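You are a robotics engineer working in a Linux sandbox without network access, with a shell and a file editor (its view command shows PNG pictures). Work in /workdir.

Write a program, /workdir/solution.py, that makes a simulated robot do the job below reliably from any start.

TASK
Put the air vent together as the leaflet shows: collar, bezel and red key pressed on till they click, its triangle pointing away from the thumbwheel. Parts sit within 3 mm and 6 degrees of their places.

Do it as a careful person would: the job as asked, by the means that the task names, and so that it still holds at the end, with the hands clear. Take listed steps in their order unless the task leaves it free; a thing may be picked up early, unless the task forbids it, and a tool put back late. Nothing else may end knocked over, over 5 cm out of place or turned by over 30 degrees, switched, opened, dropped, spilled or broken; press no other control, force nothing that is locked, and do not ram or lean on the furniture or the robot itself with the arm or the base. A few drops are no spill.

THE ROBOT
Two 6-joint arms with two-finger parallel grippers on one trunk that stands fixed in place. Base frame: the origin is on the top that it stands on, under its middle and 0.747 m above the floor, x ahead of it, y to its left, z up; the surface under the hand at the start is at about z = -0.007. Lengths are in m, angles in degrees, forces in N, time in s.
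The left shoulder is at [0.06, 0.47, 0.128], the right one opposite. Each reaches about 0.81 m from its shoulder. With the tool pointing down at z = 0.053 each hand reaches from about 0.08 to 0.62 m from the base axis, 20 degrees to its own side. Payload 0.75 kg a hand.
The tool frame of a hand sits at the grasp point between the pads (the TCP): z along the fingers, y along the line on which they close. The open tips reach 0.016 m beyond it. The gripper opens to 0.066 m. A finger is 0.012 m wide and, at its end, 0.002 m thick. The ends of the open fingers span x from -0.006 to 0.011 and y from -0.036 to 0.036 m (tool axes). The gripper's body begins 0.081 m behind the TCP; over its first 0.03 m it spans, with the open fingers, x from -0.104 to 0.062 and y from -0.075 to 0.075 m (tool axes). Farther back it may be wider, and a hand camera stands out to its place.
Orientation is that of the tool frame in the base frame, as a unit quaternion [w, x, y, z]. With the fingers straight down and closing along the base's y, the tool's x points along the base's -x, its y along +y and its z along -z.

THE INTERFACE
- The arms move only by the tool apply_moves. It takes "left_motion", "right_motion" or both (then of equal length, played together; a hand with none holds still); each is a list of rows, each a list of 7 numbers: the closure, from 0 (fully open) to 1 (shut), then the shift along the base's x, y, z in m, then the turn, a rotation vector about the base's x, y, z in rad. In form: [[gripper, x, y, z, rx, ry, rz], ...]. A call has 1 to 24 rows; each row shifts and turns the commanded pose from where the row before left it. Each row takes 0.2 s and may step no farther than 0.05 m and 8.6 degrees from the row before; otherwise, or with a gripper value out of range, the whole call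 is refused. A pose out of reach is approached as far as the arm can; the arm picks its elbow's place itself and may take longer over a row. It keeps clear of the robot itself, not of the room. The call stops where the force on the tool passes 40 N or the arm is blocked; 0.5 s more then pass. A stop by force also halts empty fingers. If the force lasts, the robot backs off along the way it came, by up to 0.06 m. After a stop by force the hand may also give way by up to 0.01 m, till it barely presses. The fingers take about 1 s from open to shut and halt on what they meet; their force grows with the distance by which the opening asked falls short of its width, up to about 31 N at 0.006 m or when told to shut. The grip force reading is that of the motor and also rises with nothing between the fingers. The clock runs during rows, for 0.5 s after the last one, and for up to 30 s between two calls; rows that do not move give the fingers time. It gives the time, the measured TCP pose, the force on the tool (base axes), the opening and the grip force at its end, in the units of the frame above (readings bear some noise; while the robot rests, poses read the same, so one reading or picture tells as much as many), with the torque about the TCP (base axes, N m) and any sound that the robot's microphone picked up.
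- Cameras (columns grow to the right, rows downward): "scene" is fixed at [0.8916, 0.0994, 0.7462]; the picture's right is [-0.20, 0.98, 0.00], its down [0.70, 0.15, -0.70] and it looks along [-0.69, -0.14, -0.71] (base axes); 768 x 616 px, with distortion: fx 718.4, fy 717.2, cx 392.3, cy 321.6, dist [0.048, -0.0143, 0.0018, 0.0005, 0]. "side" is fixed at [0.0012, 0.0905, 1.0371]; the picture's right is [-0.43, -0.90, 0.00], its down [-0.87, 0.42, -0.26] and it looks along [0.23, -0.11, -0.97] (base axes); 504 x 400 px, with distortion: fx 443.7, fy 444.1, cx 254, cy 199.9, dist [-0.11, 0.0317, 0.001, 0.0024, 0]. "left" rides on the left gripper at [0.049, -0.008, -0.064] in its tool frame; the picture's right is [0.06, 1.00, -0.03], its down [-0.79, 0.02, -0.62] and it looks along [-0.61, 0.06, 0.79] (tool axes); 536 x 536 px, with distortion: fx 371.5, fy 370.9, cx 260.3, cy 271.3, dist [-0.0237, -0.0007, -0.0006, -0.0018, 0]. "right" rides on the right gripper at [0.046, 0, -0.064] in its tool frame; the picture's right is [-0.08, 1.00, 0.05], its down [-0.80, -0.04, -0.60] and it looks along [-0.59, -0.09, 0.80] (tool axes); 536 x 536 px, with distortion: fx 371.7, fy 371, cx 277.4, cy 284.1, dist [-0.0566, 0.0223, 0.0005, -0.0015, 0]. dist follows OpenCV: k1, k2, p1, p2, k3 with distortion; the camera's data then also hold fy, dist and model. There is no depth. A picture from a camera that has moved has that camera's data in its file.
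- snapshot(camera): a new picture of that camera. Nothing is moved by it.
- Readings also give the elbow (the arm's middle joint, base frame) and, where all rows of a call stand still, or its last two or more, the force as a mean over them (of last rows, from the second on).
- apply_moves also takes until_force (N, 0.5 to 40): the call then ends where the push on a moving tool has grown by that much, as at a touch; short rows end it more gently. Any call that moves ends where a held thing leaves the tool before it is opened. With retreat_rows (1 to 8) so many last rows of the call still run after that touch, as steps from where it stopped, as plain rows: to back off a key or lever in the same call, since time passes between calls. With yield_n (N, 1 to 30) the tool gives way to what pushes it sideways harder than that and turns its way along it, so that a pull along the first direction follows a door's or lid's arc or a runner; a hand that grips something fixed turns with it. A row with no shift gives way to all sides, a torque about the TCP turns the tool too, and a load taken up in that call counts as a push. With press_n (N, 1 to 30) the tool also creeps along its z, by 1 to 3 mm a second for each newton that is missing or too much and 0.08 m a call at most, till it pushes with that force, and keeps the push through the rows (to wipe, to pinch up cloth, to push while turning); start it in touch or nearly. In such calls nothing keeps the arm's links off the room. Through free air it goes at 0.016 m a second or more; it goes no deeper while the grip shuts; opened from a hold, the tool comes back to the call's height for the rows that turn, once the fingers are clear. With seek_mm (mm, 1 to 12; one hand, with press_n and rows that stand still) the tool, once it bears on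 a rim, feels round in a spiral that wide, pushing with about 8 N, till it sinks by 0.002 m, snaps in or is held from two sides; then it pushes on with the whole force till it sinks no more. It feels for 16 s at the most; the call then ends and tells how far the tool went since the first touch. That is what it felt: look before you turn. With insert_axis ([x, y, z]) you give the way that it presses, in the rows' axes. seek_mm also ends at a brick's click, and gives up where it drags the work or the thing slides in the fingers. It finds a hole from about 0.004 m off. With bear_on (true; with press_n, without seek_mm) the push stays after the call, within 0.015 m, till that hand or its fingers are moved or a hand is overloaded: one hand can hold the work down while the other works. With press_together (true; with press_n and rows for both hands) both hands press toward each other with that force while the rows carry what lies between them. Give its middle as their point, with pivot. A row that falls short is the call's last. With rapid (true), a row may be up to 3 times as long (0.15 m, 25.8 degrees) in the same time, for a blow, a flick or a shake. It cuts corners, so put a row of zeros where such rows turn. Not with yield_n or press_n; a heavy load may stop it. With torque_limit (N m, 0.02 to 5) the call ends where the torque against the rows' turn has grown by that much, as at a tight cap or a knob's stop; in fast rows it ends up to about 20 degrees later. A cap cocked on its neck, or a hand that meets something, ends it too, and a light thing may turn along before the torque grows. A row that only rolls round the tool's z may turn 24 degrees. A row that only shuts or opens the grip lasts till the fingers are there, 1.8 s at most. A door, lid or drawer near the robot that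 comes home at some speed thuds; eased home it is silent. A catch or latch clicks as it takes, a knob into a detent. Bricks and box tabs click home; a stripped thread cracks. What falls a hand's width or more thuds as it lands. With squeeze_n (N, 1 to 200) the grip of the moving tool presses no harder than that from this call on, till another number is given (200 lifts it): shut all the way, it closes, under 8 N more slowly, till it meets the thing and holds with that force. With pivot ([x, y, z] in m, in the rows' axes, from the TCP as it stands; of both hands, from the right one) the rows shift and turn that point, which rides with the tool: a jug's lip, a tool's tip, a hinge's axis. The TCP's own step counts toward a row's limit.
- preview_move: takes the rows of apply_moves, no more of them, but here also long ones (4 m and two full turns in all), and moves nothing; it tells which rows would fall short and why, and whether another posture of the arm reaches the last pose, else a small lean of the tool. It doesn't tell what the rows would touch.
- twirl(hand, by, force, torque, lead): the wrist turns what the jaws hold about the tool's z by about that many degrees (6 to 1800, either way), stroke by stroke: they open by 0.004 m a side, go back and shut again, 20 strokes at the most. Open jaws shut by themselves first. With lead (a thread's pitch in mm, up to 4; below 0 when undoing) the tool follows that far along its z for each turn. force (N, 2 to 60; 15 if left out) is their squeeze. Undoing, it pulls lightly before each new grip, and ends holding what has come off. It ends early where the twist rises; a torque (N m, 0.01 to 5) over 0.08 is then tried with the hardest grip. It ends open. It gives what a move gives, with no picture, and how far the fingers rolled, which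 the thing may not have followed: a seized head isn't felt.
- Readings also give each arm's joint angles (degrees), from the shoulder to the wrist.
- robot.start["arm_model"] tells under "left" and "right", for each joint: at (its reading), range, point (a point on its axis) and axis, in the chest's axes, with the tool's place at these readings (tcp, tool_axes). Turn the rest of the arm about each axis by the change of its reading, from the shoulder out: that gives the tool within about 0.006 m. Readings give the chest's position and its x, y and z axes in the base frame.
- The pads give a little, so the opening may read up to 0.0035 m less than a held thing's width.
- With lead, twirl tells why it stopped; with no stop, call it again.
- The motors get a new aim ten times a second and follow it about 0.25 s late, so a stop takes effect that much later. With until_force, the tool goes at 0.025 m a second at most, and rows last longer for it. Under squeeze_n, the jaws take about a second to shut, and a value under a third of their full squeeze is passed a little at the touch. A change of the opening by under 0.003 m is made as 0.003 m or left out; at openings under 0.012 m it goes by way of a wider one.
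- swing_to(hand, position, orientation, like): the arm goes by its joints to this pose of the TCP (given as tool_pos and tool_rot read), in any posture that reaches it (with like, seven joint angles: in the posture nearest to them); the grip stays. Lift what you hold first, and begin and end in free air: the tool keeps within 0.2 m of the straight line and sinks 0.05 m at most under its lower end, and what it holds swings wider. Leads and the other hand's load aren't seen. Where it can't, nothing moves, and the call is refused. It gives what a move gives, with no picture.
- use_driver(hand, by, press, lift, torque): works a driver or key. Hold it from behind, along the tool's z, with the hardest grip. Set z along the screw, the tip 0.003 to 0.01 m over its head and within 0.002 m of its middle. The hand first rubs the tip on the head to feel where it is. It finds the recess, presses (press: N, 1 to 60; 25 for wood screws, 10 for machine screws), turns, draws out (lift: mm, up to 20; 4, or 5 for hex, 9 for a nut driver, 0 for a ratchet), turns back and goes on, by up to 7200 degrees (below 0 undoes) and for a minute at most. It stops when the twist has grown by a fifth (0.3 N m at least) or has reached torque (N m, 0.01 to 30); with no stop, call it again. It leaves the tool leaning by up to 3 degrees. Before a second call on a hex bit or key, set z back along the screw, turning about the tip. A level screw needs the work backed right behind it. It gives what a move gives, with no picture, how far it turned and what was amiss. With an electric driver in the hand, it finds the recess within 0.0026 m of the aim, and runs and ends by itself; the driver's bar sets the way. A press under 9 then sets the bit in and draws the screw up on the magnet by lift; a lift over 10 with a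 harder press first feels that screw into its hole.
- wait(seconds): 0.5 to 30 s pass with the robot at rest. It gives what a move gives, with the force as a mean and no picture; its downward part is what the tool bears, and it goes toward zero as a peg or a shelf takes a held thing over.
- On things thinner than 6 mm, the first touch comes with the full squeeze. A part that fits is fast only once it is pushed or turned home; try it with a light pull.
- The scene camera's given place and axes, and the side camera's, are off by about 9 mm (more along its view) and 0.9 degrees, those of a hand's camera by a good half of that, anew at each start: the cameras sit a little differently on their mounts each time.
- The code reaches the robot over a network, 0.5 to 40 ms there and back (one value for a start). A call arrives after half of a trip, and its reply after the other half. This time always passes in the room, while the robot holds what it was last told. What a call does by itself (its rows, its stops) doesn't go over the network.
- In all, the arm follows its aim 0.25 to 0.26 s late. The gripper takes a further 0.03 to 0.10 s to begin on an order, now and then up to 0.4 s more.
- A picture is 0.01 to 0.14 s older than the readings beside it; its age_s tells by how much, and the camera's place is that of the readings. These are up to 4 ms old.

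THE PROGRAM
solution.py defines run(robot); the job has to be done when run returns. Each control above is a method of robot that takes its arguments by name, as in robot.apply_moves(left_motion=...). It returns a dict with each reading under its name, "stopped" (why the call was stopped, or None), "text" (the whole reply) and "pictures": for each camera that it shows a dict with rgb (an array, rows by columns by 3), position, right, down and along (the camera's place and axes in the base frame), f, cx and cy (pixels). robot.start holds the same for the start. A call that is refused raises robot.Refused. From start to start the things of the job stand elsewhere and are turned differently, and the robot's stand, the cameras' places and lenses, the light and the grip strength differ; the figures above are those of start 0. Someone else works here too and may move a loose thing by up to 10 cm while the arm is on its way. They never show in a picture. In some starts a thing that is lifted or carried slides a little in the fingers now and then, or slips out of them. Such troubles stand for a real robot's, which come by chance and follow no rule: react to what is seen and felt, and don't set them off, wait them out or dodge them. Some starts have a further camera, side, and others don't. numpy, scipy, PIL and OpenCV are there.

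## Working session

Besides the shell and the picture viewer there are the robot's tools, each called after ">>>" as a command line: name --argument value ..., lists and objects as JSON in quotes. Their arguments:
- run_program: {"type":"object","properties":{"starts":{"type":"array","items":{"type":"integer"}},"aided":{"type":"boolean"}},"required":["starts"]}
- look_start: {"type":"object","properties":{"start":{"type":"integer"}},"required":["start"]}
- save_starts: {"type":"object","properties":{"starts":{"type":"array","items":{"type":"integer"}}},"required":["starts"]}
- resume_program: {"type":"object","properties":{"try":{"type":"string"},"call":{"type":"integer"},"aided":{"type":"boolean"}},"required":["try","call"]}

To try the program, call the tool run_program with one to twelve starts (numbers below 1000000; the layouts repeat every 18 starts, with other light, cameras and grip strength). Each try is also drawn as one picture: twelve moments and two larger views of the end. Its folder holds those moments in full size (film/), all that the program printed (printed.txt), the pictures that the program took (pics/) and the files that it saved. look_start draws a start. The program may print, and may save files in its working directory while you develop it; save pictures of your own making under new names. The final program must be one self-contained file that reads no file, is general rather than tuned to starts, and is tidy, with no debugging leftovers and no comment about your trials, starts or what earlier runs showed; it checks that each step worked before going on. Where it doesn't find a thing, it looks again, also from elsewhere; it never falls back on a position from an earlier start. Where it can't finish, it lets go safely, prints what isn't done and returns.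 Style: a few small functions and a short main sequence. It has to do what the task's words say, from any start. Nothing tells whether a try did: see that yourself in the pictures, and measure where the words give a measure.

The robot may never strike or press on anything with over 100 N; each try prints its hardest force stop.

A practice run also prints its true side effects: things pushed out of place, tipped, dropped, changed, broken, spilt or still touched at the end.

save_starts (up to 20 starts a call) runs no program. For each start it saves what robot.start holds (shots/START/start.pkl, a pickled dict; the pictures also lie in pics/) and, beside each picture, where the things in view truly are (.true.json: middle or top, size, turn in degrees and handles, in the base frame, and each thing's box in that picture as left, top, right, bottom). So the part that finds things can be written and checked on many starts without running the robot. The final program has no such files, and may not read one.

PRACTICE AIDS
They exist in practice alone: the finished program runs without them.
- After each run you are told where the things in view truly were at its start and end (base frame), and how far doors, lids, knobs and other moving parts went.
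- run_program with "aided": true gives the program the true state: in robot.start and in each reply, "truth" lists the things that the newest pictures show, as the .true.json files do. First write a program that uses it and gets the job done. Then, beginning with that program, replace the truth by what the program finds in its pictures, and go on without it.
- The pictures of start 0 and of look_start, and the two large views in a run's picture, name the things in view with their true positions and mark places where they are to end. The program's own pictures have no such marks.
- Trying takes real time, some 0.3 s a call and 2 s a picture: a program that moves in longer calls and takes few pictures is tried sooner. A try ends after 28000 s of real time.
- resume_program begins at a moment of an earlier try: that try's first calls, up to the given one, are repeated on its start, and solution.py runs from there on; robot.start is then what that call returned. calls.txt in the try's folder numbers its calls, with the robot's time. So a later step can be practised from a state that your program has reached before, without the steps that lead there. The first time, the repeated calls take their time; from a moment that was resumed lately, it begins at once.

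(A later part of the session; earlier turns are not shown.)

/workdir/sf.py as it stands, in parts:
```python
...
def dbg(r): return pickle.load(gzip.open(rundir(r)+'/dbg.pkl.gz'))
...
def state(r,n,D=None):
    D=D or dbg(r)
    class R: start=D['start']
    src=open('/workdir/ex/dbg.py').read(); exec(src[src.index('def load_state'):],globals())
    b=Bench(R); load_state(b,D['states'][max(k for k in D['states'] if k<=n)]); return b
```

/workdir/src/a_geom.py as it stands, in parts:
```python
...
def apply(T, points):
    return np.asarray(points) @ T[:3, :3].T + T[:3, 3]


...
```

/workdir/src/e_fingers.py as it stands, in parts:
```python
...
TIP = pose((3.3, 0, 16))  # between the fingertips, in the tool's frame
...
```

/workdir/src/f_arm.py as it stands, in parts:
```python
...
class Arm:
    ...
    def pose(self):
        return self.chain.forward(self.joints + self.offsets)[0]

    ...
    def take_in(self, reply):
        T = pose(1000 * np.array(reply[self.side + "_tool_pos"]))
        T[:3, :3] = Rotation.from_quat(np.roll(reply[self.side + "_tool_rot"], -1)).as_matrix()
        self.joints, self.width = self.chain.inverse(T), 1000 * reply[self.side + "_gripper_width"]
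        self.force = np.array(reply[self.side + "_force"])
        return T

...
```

```bash
cd /workdir && python3 hl.py 017_start309 862 912 key | cut -c1-125; python3 hl.py 016_start37 778 802 key | cut -c1-125
```

```text
862 l -99.8 -20.7 219.0 | rows 14 | F 0 1 5 w66.1  
863 true ([78.0, 26.0, 117.0], 0, 17)
865 fit key  81.0  25.4 106.9 -13.5  11.8   1.7 0.86 moved   0.1   0.9  -0.0  -1.5   0.4   0.3 #202 
866 r  82.8  24.5 103.3 |   1.9  -0.7  -0.7   0.1  -0.4   0.1 | F -11 13 1 w24.3  
867 r  81.5  24.2  96.9 |   1.2  -1.1  -1.8  -0.2  -0.1   0.2 | F -7 10 2 w24.3  
868 r  80.6  25.7  97.0 |   0.2   0.4   0.1   0.0   0.1  -0.2 | F -3 4 -1 w24.3  
869 r  80.3  25.4  93.7 |  -0.2  -0.1   1.2   0.0   0.2  -0.1 | F -1 1 4 w24.3  
870 r  80.4  25.1  88.8 |   0.0  -0.2   0.8   0.0   0.2  -0.1 | F -1 1 5 w24.3  
871 r  77.3  22.6  89.3 |  -0.5  -0.1   0.5  -0.4   0.5  -0.7 | F 6 -1 0 w24.3  
872 r  73.8  19.8  90.8 |  -3.5  -2.6   1.9  -1.0   1.1  -0.2 | F -1 3 -4 w24.3  
873 r  66.8  12.3  89.5 | -10.4 -10.1   2.8  -1.6   1.8   0.3 | F -4 5 4 w24.3  
874 r  66.4  12.3  88.2 | -10.8 -10.0   2.7  -1.0   1.8   0.4 | F 1 1 7 w24.3  
875 r  66.7  11.9  87.3 | -10.5 -10.3   2.7  -1.4   1.6   0.3 | F 8 -7 2 w24.3  
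876 r  66.9  11.8  87.1 | -10.3 -10.3   2.6  -1.0   1.7   0.6 | F -5 4 7 w24.3  
877 r  67.1  11.6  87.1 | -10.1 -10.6   2.5  -1.2   1.5   0.6 | F 7 -6 5 w24.3  
878 r  68.8  11.9  87.1 |  -1.8  -3.4   1.1  -0.2   0.0   0.3 | F -0 -1 2 w24.3  
879 r  69.7  12.6  86.8 |  -4.5  -6.4   1.8  -0.5   0.4   0.5 | F 1 -3 8 w24.3  
880 r  70.1  14.0  86.7 |  -7.7  -8.7   2.7  -0.5   0.6   0.8 | F 1 -6 12 w24.3  
881 r  70.5  15.3  86.7 |  -7.2  -7.4   2.7  -0.1   0.6   0.6 | F 0 -5 11 w24.3  
882 r  70.9  15.4  86.6 |  -6.8  -7.3   2.6  -0.2   0.3   0.8 | F 3 -6 11 w24.3  
883 r  71.1  15.5  86.9 | rows 1 | F -10 8 4 w24.3  
884 true ([67.0, 14.0, 94.0], 1, 2)
886 fit key  71.2  16.6  85.1   1.9   0.5   0.8 0.88 moved  -0.0   0.3   0.5   1.9   0.2  -0.0 #205 misfit 4.9
887 r  73.5  14.2  90.4 |   2.4  -1.4  -1.4  -0.3  -0.4  -0.0 | F -2 2 -6 w24.3  
888 r  72.6  14.6  93.4 |   1.5  -1.0  -3.5  -0.3  -0.3  -0.0 | F 2 -2 -6 w24.3  
889 r  72.2  15.2 101.6 |   1.0  -0.4  -0.3  -0.1  -0.2  -0.1 | F -1 1 -6 w24.3  
890 r  80.4  18.4 108.7 | rows 6 | F -12 9 -0 w24.3  
891 true ([77.0, 17.0, 115.0], 0, 16)
893 fit key  80.0  19.4 106.8  10.1  11.9  -1.4 0.78 moved  -0.1  -0.3  -0.4  -1.6   0.1   0.4 #208 
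894 r  82.0  18.9 102.0 |   1.6  -0.4  -1.5  -0.1  -0.1  -0.0 | F -8 5 2 w24.3  
895 r  81.1  19.7  96.9 |   0.8  -0.5  -1.3  -0.2  -0.3  -0.2 | F 3 -1 2 w24.3  
896 r  81.0  19.5  92.0 |   0.3  -0.5  -0.2   0.0  -0.1   0.1 | F -2 2 5 w24.3  
897 r  80.4  20.0  88.3 |   0.1  -0.3   0.7  -0.1  -0.3  -0.0 | F -0 0 5 w24.3  
898 r  77.5  24.5  88.6 |  -0.2   1.6   0.3   0.4   0.4  -0.1 | F 12 -9 -2 w24.3  
899 r  77.5  24.5  88.7 |  -0.1   1.6   0.1   0.4   0.3   0.0 | F 6 -3 -2 w24.3  
900 r  77.5  24.5  88.8 |  -0.1   1.6   0.1   0.4   0.3   0.0 | F 5 -4 -6 w24.3  
901 r  74.8  25.4  90.7 |  -2.6   1.2   3.1   0.9   0.8   0.1 | F 8 -8 -1 w24.3  
902 r  74.3  25.8  89.8 |  -3.0   1.9   3.4   0.7   1.0   0.1 | F 10 -7 -0 w24.3  
903 r  73.9  26.0  88.5 |  -3.4   2.4   3.2   1.0   1.1  -0.0 | F 10 -8 4 w24.3  
904 r  73.6  26.2  87.3 |  -3.7   2.8   3.0   0.7   1.0   0.0 | F 9 -9 3 w24.3  
905 r  73.4  26.1  87.2 |  -3.8   2.8   2.8   0.8   1.1   0.0 | F -2 2 10 w24.3  
906 r  73.7  25.9  87.1 |  -3.5   2.5   2.8   0.7   0.7   0.1 | F 7 -6 6 w24.3  
907 r  75.0  24.8  87.1 |  -2.7   2.0   3.3   0.7   0.5   0.1 | F -13 9 11 w24.3  
908 r  75.5  24.5  87.0 |  -2.3   1.7   3.2   0.7   0.5   0.0 | F -10 7 13 w24.3  
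909 r  75.7  24.2  87.3 | rows 1 | F -3 3 1 w24.3  
910 true ([71.0, 24.0, 94.0], 0, 2)
912 fit key  75.8  24.8  85.3   0.3   0.5   0.2 0.85 moved  -0.0  -0.1   0.1  -0.3   0.0   0.1 #211 misfit 4.1
778 l -97.9  26.6 223.2 | rows 17 | F -0 0 5 w66.0  
779 true ([81.0, 23.0, 108.0], -1, 17)
781 fit key  79.3  23.8  98.4 -14.7  11.3   1.1 0.76 moved  -0.5  -0.7  -0.7  -2.3  -0.1   0.3 #175 
782 r  81.8  26.8  97.3 |   2.7   1.0  -1.7  -0.3  -0.6   0.1 | F -9 10 -1 w23.3  
783 r  79.1  25.5  95.7 |   1.4  -0.6  -0.2  -0.2  -0.1  -0.1 | F -10 10 0 w23.3  
784 r  77.4  25.7  96.7 |  -0.3  -0.4   0.9   0.2   0.0   0.1 | F 8 -7 0 w23.3  
785 r  78.0  25.4  91.6 |   0.4  -0.5   0.4   0.1  -0.1  -0.0 | F 1 1 4 w23.3  
786 r  78.1  26.6  86.4 |   0.3   0.6   0.7  -0.1   0.0  -0.2 | F -1 0 3 w23.3  
787 r  74.6  22.9  87.2 |  -0.6  -0.6   0.9  -0.5   0.3  -0.5 | F 1 4 0 w23.3  
788 r  67.6  14.5  88.5 |  -6.9  -8.3   1.7  -1.4   1.1  -0.1 | F 2 -3 -4 w23.3  
789 r  66.5  13.3  86.8 |  -8.0  -9.5   1.9  -1.3   1.0   0.3 | F 8 -7 -2 w23.3  
790 r  66.1  13.0  85.8 |  -8.4  -9.7   2.0  -1.3   1.4   0.0 | F 8 -5 1 w23.3  
791 r  65.9  13.0  84.8 |  -8.5  -9.7   2.0  -1.3   1.5   0.2 | F 8 -4 1 w23.3  
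792 r  66.0  12.8  84.6 |  -8.4  -9.9   1.8  -1.2   1.1   0.4 | F -5 3 11 w23.3  
793 r  66.1  12.9  84.7 |  -8.3  -9.8   1.8  -1.1   1.2   0.5 | F -8 5 9 w23.3  
794 r  67.7  13.4  84.7 |  -1.3  -2.9   0.0  -0.3  -0.1   0.5 | F -3 0 2 w23.3  
795 r  68.7  14.1  84.7 |  -3.3  -5.7   1.6  -0.2   0.4   0.5 | F -8 3 8 w23.3  
796 r  69.3  15.5  84.6 |  -5.6  -7.7   2.3  -0.2   0.6   0.6 | F -1 -3 7 w23.3  
797 r  69.6  15.9  84.3 |  -5.3  -7.2   2.0  -0.1   0.5   0.7 | F 1 -4 9 w23.3  
798 r  70.1  16.3  84.6 |  -4.8  -6.8   2.2  -0.0   0.5   0.4 | F 3 -6 11 w23.3  
799 r  70.4  16.5  84.8 | rows 1 | F -9 5 5 w23.3  
800 true ([70.0, 14.0, 90.0], 0, 2)
802 fit key  69.9  15.8  80.4  -0.7   0.6   0.4 0.80 moved  -0.1   0.0  -0.3  -0.7   0.1   0.0 #178 misfit 4.7
```

```bash
cd /workdir && cat > bias.py <<'E'
from sf import *
A=collections.defaultdict(list)
for d in sorted(sum((glob.glob(f'runs/{a}*') for a in sys.argv[1:]),[])):
    r=os.path.basename(d); D=dbg(r); ms=D['misfit']; out=[]
    for k in ('vane','slat','wheel','collar','bezel','key'):
        P=[(a[4],b[4],a[5],b[5]) for a,b in zip(ms,ms[1:]) if k in a[2] and a[1]=='place' and b[1]=='inspect']
        A[k]+=P
        if P and k in('vane','slat'): out.append('%s p%s i%s'%(k,np.round(np.mean([p[0][:3] for p in P],0),1),np.round(np.mean([p[1][:3] for p in P],0),1)))
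    print(r[9:],*out)
for k,P in A.items():
    for j in (0,1): x=np.array([p[j] for p in P]); s=np.array([p[j+2] for p in P]); print(k,'pi'[j],x.mean(0).round(1),x.std(0).round(1),'score',np.percentile(s,[0,10,50]).round(2))
E
python3 bias.py 016 017
```

```text
139 vane p[ 1.6 -0.1  0.6] i[ 1.1  0.  -0.2] slat p[1.9 0.2 0.7] i[ 0.4  0.2 -0.6]
29 vane p[ 1.7 -0.8  0.8] i[ 1.3 -0.  -0.5] slat p[1.  0.6 0.6] i[ 0.5  0.5 -0.5]
30 vane p[ 1.6 -0.2  0.7] i[ 0.9 -0.  -0.6] slat p[1.5 0.4 0. ] i[ 0.6  0.3 -0.6]
37 vane p[ 1.4 -0.   0.8] i[ 0.9 -0.2 -0.3] slat p[1.6 0.1 0.4] i[ 1.  -0.1 -0.1]
40 vane p[ 0.7 -0.1  0.8] i[ 0.6  0.  -0. ] slat p[1.  0.3 1. ] i[0.3 0.2 0. ]
79 vane p[ 1.4 -0.2  0.5] i[ 0.7  0.1 -0.2] slat p[ 1.2 -0.1  0.4] i[0.6 0.  0. ]
300 vane p[ 1.7  0.4 -0.3] i[ 0.8  0.1 -0.5] slat p[ 0.7 -0.5  1.4] i[ 0.8 -0.1 -0.5]
301 vane p[ 1.5 -0.6  0. ] i[ 0.8 -0.  -0.4] slat p[1.1 0.1 0.6] i[ 1.   0.3 -0.6]
302 vane p[1.1 0.1 0.1] i[ 0.5  0.1 -0.3] slat p[1.7 0.  0.8] i[ 0.8 -0.2  0.1]
303 vane p[1.4 0.2 0.9] i[ 1.  -0.2  0.1] slat p[-0.  -0.3  0.4] i[ 0.4  0.2 -1.2]
304 vane p[ 1.4 -0.1  0.4] i[ 0.9 -0.   0. ] slat p[1.3 0.1 0.4] i[ 0.8 -0.1  0.2]
305 vane p[ 1.3 -0.1  0.6] i[ 0.6 -0.1 -0. ] slat p[ 1.2 -0.   0.1] i[ 0.5 -0.4  0.5]
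306 vane p[1.5 0.4 0.6] i[ 0.8  0.  -0.3] slat p[0.8 0.3 1. ] i[ 0.6 -0.2  0.3]
307 vane p[0.8 0.  0.5] i[ 0.3 -0.1 -0.2] slat p[1.9 0.3 0.2] i[ 0.7  0.2 -0.6]
308 vane p[ 1.4 -0.2  0.1] i[ 0.9 -0.  -0.1] slat p[1.2 0.3 0.8] i[ 0.6  0.4 -0.2]
309 vane p[ 1.3 -0.2  1.1] i[ 1.1  0.1 -0.1] slat p[ 1. -0.  1.] i[ 0.8 -0.   0.2]
310 vane p[ 0.8 -0.2  0.6] i[ 0.7 -0.1 -0.1] slat p[ 0.6  0.6 -1.2] i[ 0.7  0.  -0.2]
311 vane p[ 1.5 -0.5  0.9] i[ 0.8  0.  -0.2] slat p[1.3 0.2 0.2] i[ 0.6 -0.1 -0.1]
vane p [ 1.3 -0.1  0.5  0.  -0.   0. ] [0.5 0.5 0.8 0.4 0.9 0.4] score [0.51 0.6  0.65]
vane i [ 0.8 -0.  -0.2 -0.1 -0.2 -0. ] [0.4 0.2 0.3 0.7 0.3 0.4] score [0.59 0.61 0.68]
slat p [1.2 0.1 0.5 0.2 0.1 0.1] [0.8 0.6 1.  0.6 0.8 0.2] score [0.58 0.73 0.81]
slat i [ 0.6  0.1 -0.2  0.3  0.2  0.1] [0.4 0.3 0.6 1.1 0.4 0.1] score [0.71 0.77 0.84]
wheel p [-1.2 -0.7  0.4 -0.3 -0.  -0.1] [0.4 0.9 1.6 1.3 0.3 0.3] score [0.46 0.47 0.5 ]
wheel i [-0.5 -0.4 -1.1  0.2 -0.7 -0.5] [0.7 0.6 0.7 0.2 0.6 0.7] score [0.49 0.49 0.53]
collar p [ 0.3 -0.4  1.6 -0.1 -0.4 -0. ] [0.5 0.4 0.5 0.2 0.3 0.2] score [0.59 0.62 0.68]
collar i [-0.  -0.1  0.3 -0.1  0.1  0. ] [0.2 0.2 0.2 0.2 0.2 0.1] score [0.66 0.67 0.73]
bezel p [-0.5 -0.9  1.1  0.2  0.   0.1] [1.5 2.  1.1 1.4 1.3 0.6] score [0.45 0.65 0.75]
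bezel i [ 0.1 -0.2  0.4 -0.3 -0.1 -0.1] [0.1 0.9 0.9 0.7 0.1 0.3] score [0.44 0.71 0.79]
key p [-0.   0.1  0.8  0.2 -0.4 -0. ] [0.5 0.6 0.9 1.4 1.3 0.2] score [0.59 0.65 0.8 ]
key i [ 0.2  0.2 -0.1 -1.  -0.1  0. ] [0.2 0.3 0.8 1.3 0.7 0.5] score [0.66 0.7  0.79]
```

```bash
cd /workdir && cat > sl2.py <<'E'
# slides in the hand from truth, per call
from sf import *
for d in sorted(sum((glob.glob(f'runs/{a}*') for a in sys.argv[1:]),[])):
    r=os.path.basename(d); D=dbg(r); b=state(r,100,D); out=[]; held={}
    for n,_,k,o in D['moves']:
        for arm in b.arms:
            arm.take_in(o); rows=k.get(arm.side+'_motion')
            if rows is not None:
                if rows[-1][0]==1 and arm.width>1.5 and arm.side not in held and n>50: held[arm.side]=dict(n=n,t=o['time_s'],p=None)
                elif rows[-1][0]<1: held.pop(arm.side,None)
            h=held.get(arm.side)
            if h and arm.width<1: out.append('OUT%d(+%d,%.0fs)'%(n,n-h['n'],o['time_s']-h['t'])); held.pop(arm.side); continue
            if h and n in D['truth']:
                c=[(apply(inv(arm.pose@TIP),1000*np.array(t['centre'])),t['name']) for t in D['truth'][n] if 'stand' not in t['name'] and 'housing' not in t['name'] and t['name']==h.get('name',t['name'])]
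                if not c: continue
                p,name=min(c,key=lambda x:norm(x[0]-(0 if h['p'] is None else h['p'])))
                if norm(p)>55: continue
                h['name']=name
                if h['p'] is not None and norm(p-h['p'])>3.2 and n-h['n']<16: out.append('%d(+%d,%.0fs,%s)%s %s'%(n,n-h['n'],o['time_s']-h['t'],len(rows or []),name.split()[-1][:3],np.round(p-h['p']).astype(int).tolist()))
                h['p']=p
    if out: print(r[9:],' | '.join(out))
E
python3 sl2.py 015_start139 016 017 2>&1 | cut -c1-700
```

```text
139 72(+5,7s,18)van [-1, 2, 5] | 120(+5,8s,22)van [-3, -2, 0] | 174(+5,8s,23)van [-4, -2, 3] | 238(+6,9s,24)van [-3, -3, 0] | 292(+6,14s,24)van [1, 4, 1] | 589(+5,6s,15)sla [0, 5, 2] | 658(+6,7s,15)sla [-1, 5, 1] | 816(+5,7s,15)sla [-1, 5, 1] | 930(+5,7s,15)sla [2, 4, 12]
139 70(+5,7s,18)van [-1, 3, 2] | 118(+5,8s,22)van [-4, -1, 0] | 165(+5,8s,23)van [-4, -1, 0] | 211(+5,8s,24)van [-4, -1, 1] | 258(+5,8s,24)van [5, -1, 0] | 259(+6,12s,15)van [-1, 4, 1] | 329(+5,8s,24)col [0, -3, -2] | 411(+5,7s,16)sla [2, 5, 3] | 582(+5,7s,15)sla [-1, 4, 0] | 630(+5,6s,15)sla [-1, 4, 0] | 690(+6,9s,24)thu [-2, 5, -2] | 744(+5,8s,24)bez [0, -4, 1] | 833(+6,8s,19)key [2, -4, 1]
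29 74(+5,8s,24)van [2, 5, 0] | 547(+5,8s,24)sla [4, 2, 0] | 791(+5,8s,24)key [-2, -3, 1]
30 337(+6,14s,24)col [1, -3, -1] | 470(+5,6s,15)sla [-2, 3, -1] | 631(+5,8s,24)thu [2, 3, -1] | 667(+5,9s,24)thu [-3, 1, 4] | 728(+5,8s,24)bez [-1, 0, 4] | 737(+14,16s,1)bez [-1, -1, -3] | 924(+5,8s,24)key [4, -1, -1]
37 125(+5,9s,24)van [-3, 2, 1] | 126(+6,13s,21)van [2, -3, -2] | 173(+5,8s,24)van [-3, 3, 1] | 276(+5,8s,24)van [-3, 1, 0] | 582(+5,8s,24)sla [0, 4, 0] | 687(+5,8s,24)bez [-3, 2, 3]
40 69(+5,8s,24)van [-7, -1, -1] | 70(+6,13s,18)van [2, -5, -1] | 119(+5,8s,24)van [-6, -1, -2] | 120(+6,12s,18)van [1, -4, -1] | 319(+5,8s,23)col [1, 3, 3] | 602(+5,8s,24)thu [-5, -6, 0] | 648(+5,8s,23)bez [2, 6, 1] | 766(+5,8s,24)key [-2, 6, 0]
79 232(+5,7s,16)van [-1, -1, 3] | 402(+5,8s,24)sla [-1, 4, 4] | 659(+6,9s,24)bez [-1, 4, -1]
300 316(+6,14s,24)col [2, -3, -1] | 606(+5,8s,24)thu [2, 3, 0] | 768(+2,2s,1)sla [-1, 0, 6] | 769(+3,2s,1)sla [-1, 0, 5] | 770(+4,3s,1)sla [-1, 0, 6] | 771(+5,5s,5)sla [-6, 5, 3] | 776(+10,9s,1)sla [0, 0, -4] | 777(+11,10s,1)sla [2, 0, -3] | 778(+12,11s,1)sla [1, 1, -6] | 779(+13,11s,1)sla [2, 0, -5] | 781(+15,13s,1)sla [6, -6, -3]
301 121(+5,8s,22)van [-4, -2, 0] | 170(+5,8s,23)van [-4, -1, 0] | 216(+5,8s,24)van [-3, -1, 0] | 259(+5,8s,24)van [5, -2, 1] | 313(+5,8s,24)col [0, -3, -1] | 461(+5,7s,16)sla [0, 5, 1] | 510(+5,6s,14)sla [-1, 5, 2] | 564(+5,6s,15)sla [0, 4, 1] | 669(+5,7s,16)sla [-1, 4, 0] | 734(+6,9s,24)thu [0, 6, 0] | 735(+7,14s,24)thu [-4, -1, 0] | 786(+5,8s,24)bez [1, -3, 2] | 869(+5,7s,19)key [0, -5, -1]
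302 371(+5,8s,24)sla [-2, -8, -1] | 479(+5,8s,24)sla [-3, -7, 0] | 530(+5,8s,24)sla [-3, -8, 0] | 585(+5,8s,22)thu [-4, -4, 1] | 632(+5,8s,22)bez [5, 0, 0] | 723(+6,9s,24)key [5, 4, 0] | 724(+7,13s,18)key [-7, -1, 1]
303 344(+5,8s,24)col [4, -2, 2] | 475(+5,6s,14)sla [-1, 4, 1]
304 163(+5,8s,24)van [4, 0, 0] | 212(+5,8s,24)van [4, 1, -1] | 788(+6,14s,23)bez [3, -1, -1]
305 104(+5,8s,24)van [-5, -3, 2] | 105(+6,12s,15)van [3, -3, 0] | 200(+5,8s,24)van [-5, -3, 0] | 201(+6,12s,14)van [3, -2, 0] | 289(+5,8s,24)van [-4, -3, 0] | 290(+6,12s,14)van [3, -3, 1] | 426(+5,8s,24)van [-4, -3, -1] | 427(+6,11s,13)van [2, -2, 0] | 629(+6,13s,22)sla [3, 2, 0] | 776(+5,8s,24)thu [-3, -4, -2]
306 69(+5,8s,24)van [-9, 3, 0] | 171(+5,6s,14)van [1, 2, 4] | 308(+5,7s,18)col [1, -1, 7] | 437(+5,7s,15)sla [-1, -2, 2] | 537(+5,8s,24)sla [-4, -12, 0] | 626(+2,2s,1)thu [1, 0, 4] | 629(+5,8s,24)thu [-10, -1, 1] | 679(+5,7s,17)bez [-2, -4, 1] | 685(+11,12s,1)bez [0, 2, 5] | 764(+5,8s,24)key [-8, -9, 2] | 765(+6,9s,3)key [-2, 0, 3]
307 101(+5,8s,24)van [4, -1, 0] | 102(+6,12s,15)van [-2, -1, -2] | 146(+5,8s,24)van [-2, 4, 1] | 192(+5,8s,24)van [-2, 3, 0] | 241(+5,8s,24)van [-2, 3, 1] | 294(+5,8s,24)van [-2, 4, 1] | 528(+5,8s,24)sla [-3, 3, 1] | 683(+5,8s,24)bez [-3, 1, 3]
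308 69(+5,8s,24)van [0, 3, 2] | 115(+5,6s,11)van [1, 0, 4] | 255(+5,8s,24)van [1, 3, -1] | 354(+5,7s,16)col [2, -1, 4] | 589(+6,14s,24)sla [3, 4, -1] | 643(+5,8s,24)thu [3, 0, 0] | 644(+6,14s,24)thu [0, -4, 0] | 691(+5,8s,24)bez [4, 0, 1] | 692(+6,13s,23)bez [1, 4, -1] | 783(+5,8s,24)key [-4, 1, 0]
309 291(+5,8s,24)col [5, 2, 1] | 292(+6,12s,18)col [2, -4, 1] | 369(+5,6s,14)sla [-2, 4, 0] | 421(+5,8s,24)sla [-3, -1, -1] | 474(+5,8s,24)sla [4, 4, 1] | 528(+5,6s,14)sla [2, -4, 0] | 580(+5,8s,24)thu [-1, 7, 1] | 689(+5,8s,24)thu [-4, -4, 0] | 690(+6,14s,24)thu [3, -4, 0] | 741(+5,8s,20)bez [0, 5, 1] | 861(+5,7s,16)key [5, 4, 2]
310 70(+5,8s,24)van [-5, -1, -2] | 71(+6,12s,18)van [1, -4, 0] | 142(+5,8s,24)van [-5, -1, -2] | 143(+6,12s,18)van [0, -4, -1] | 340(+2,1s,1)col [1, -2, 7] | 341(+3,2s,1)col [0, 1, 3] | 343(+5,8s,23)col [2, 2, 2]
311 153(+5,8s,24)van [3, -3, 3] | 199(+5,8s,24)van [-3, 3, -1] | 247(+5,8s,24)van [-2, 4, -2] | 426(+5,6s,15)sla [-2, -2, 3] | 732(+5,8s,21)bez [0, -4, 0]
```

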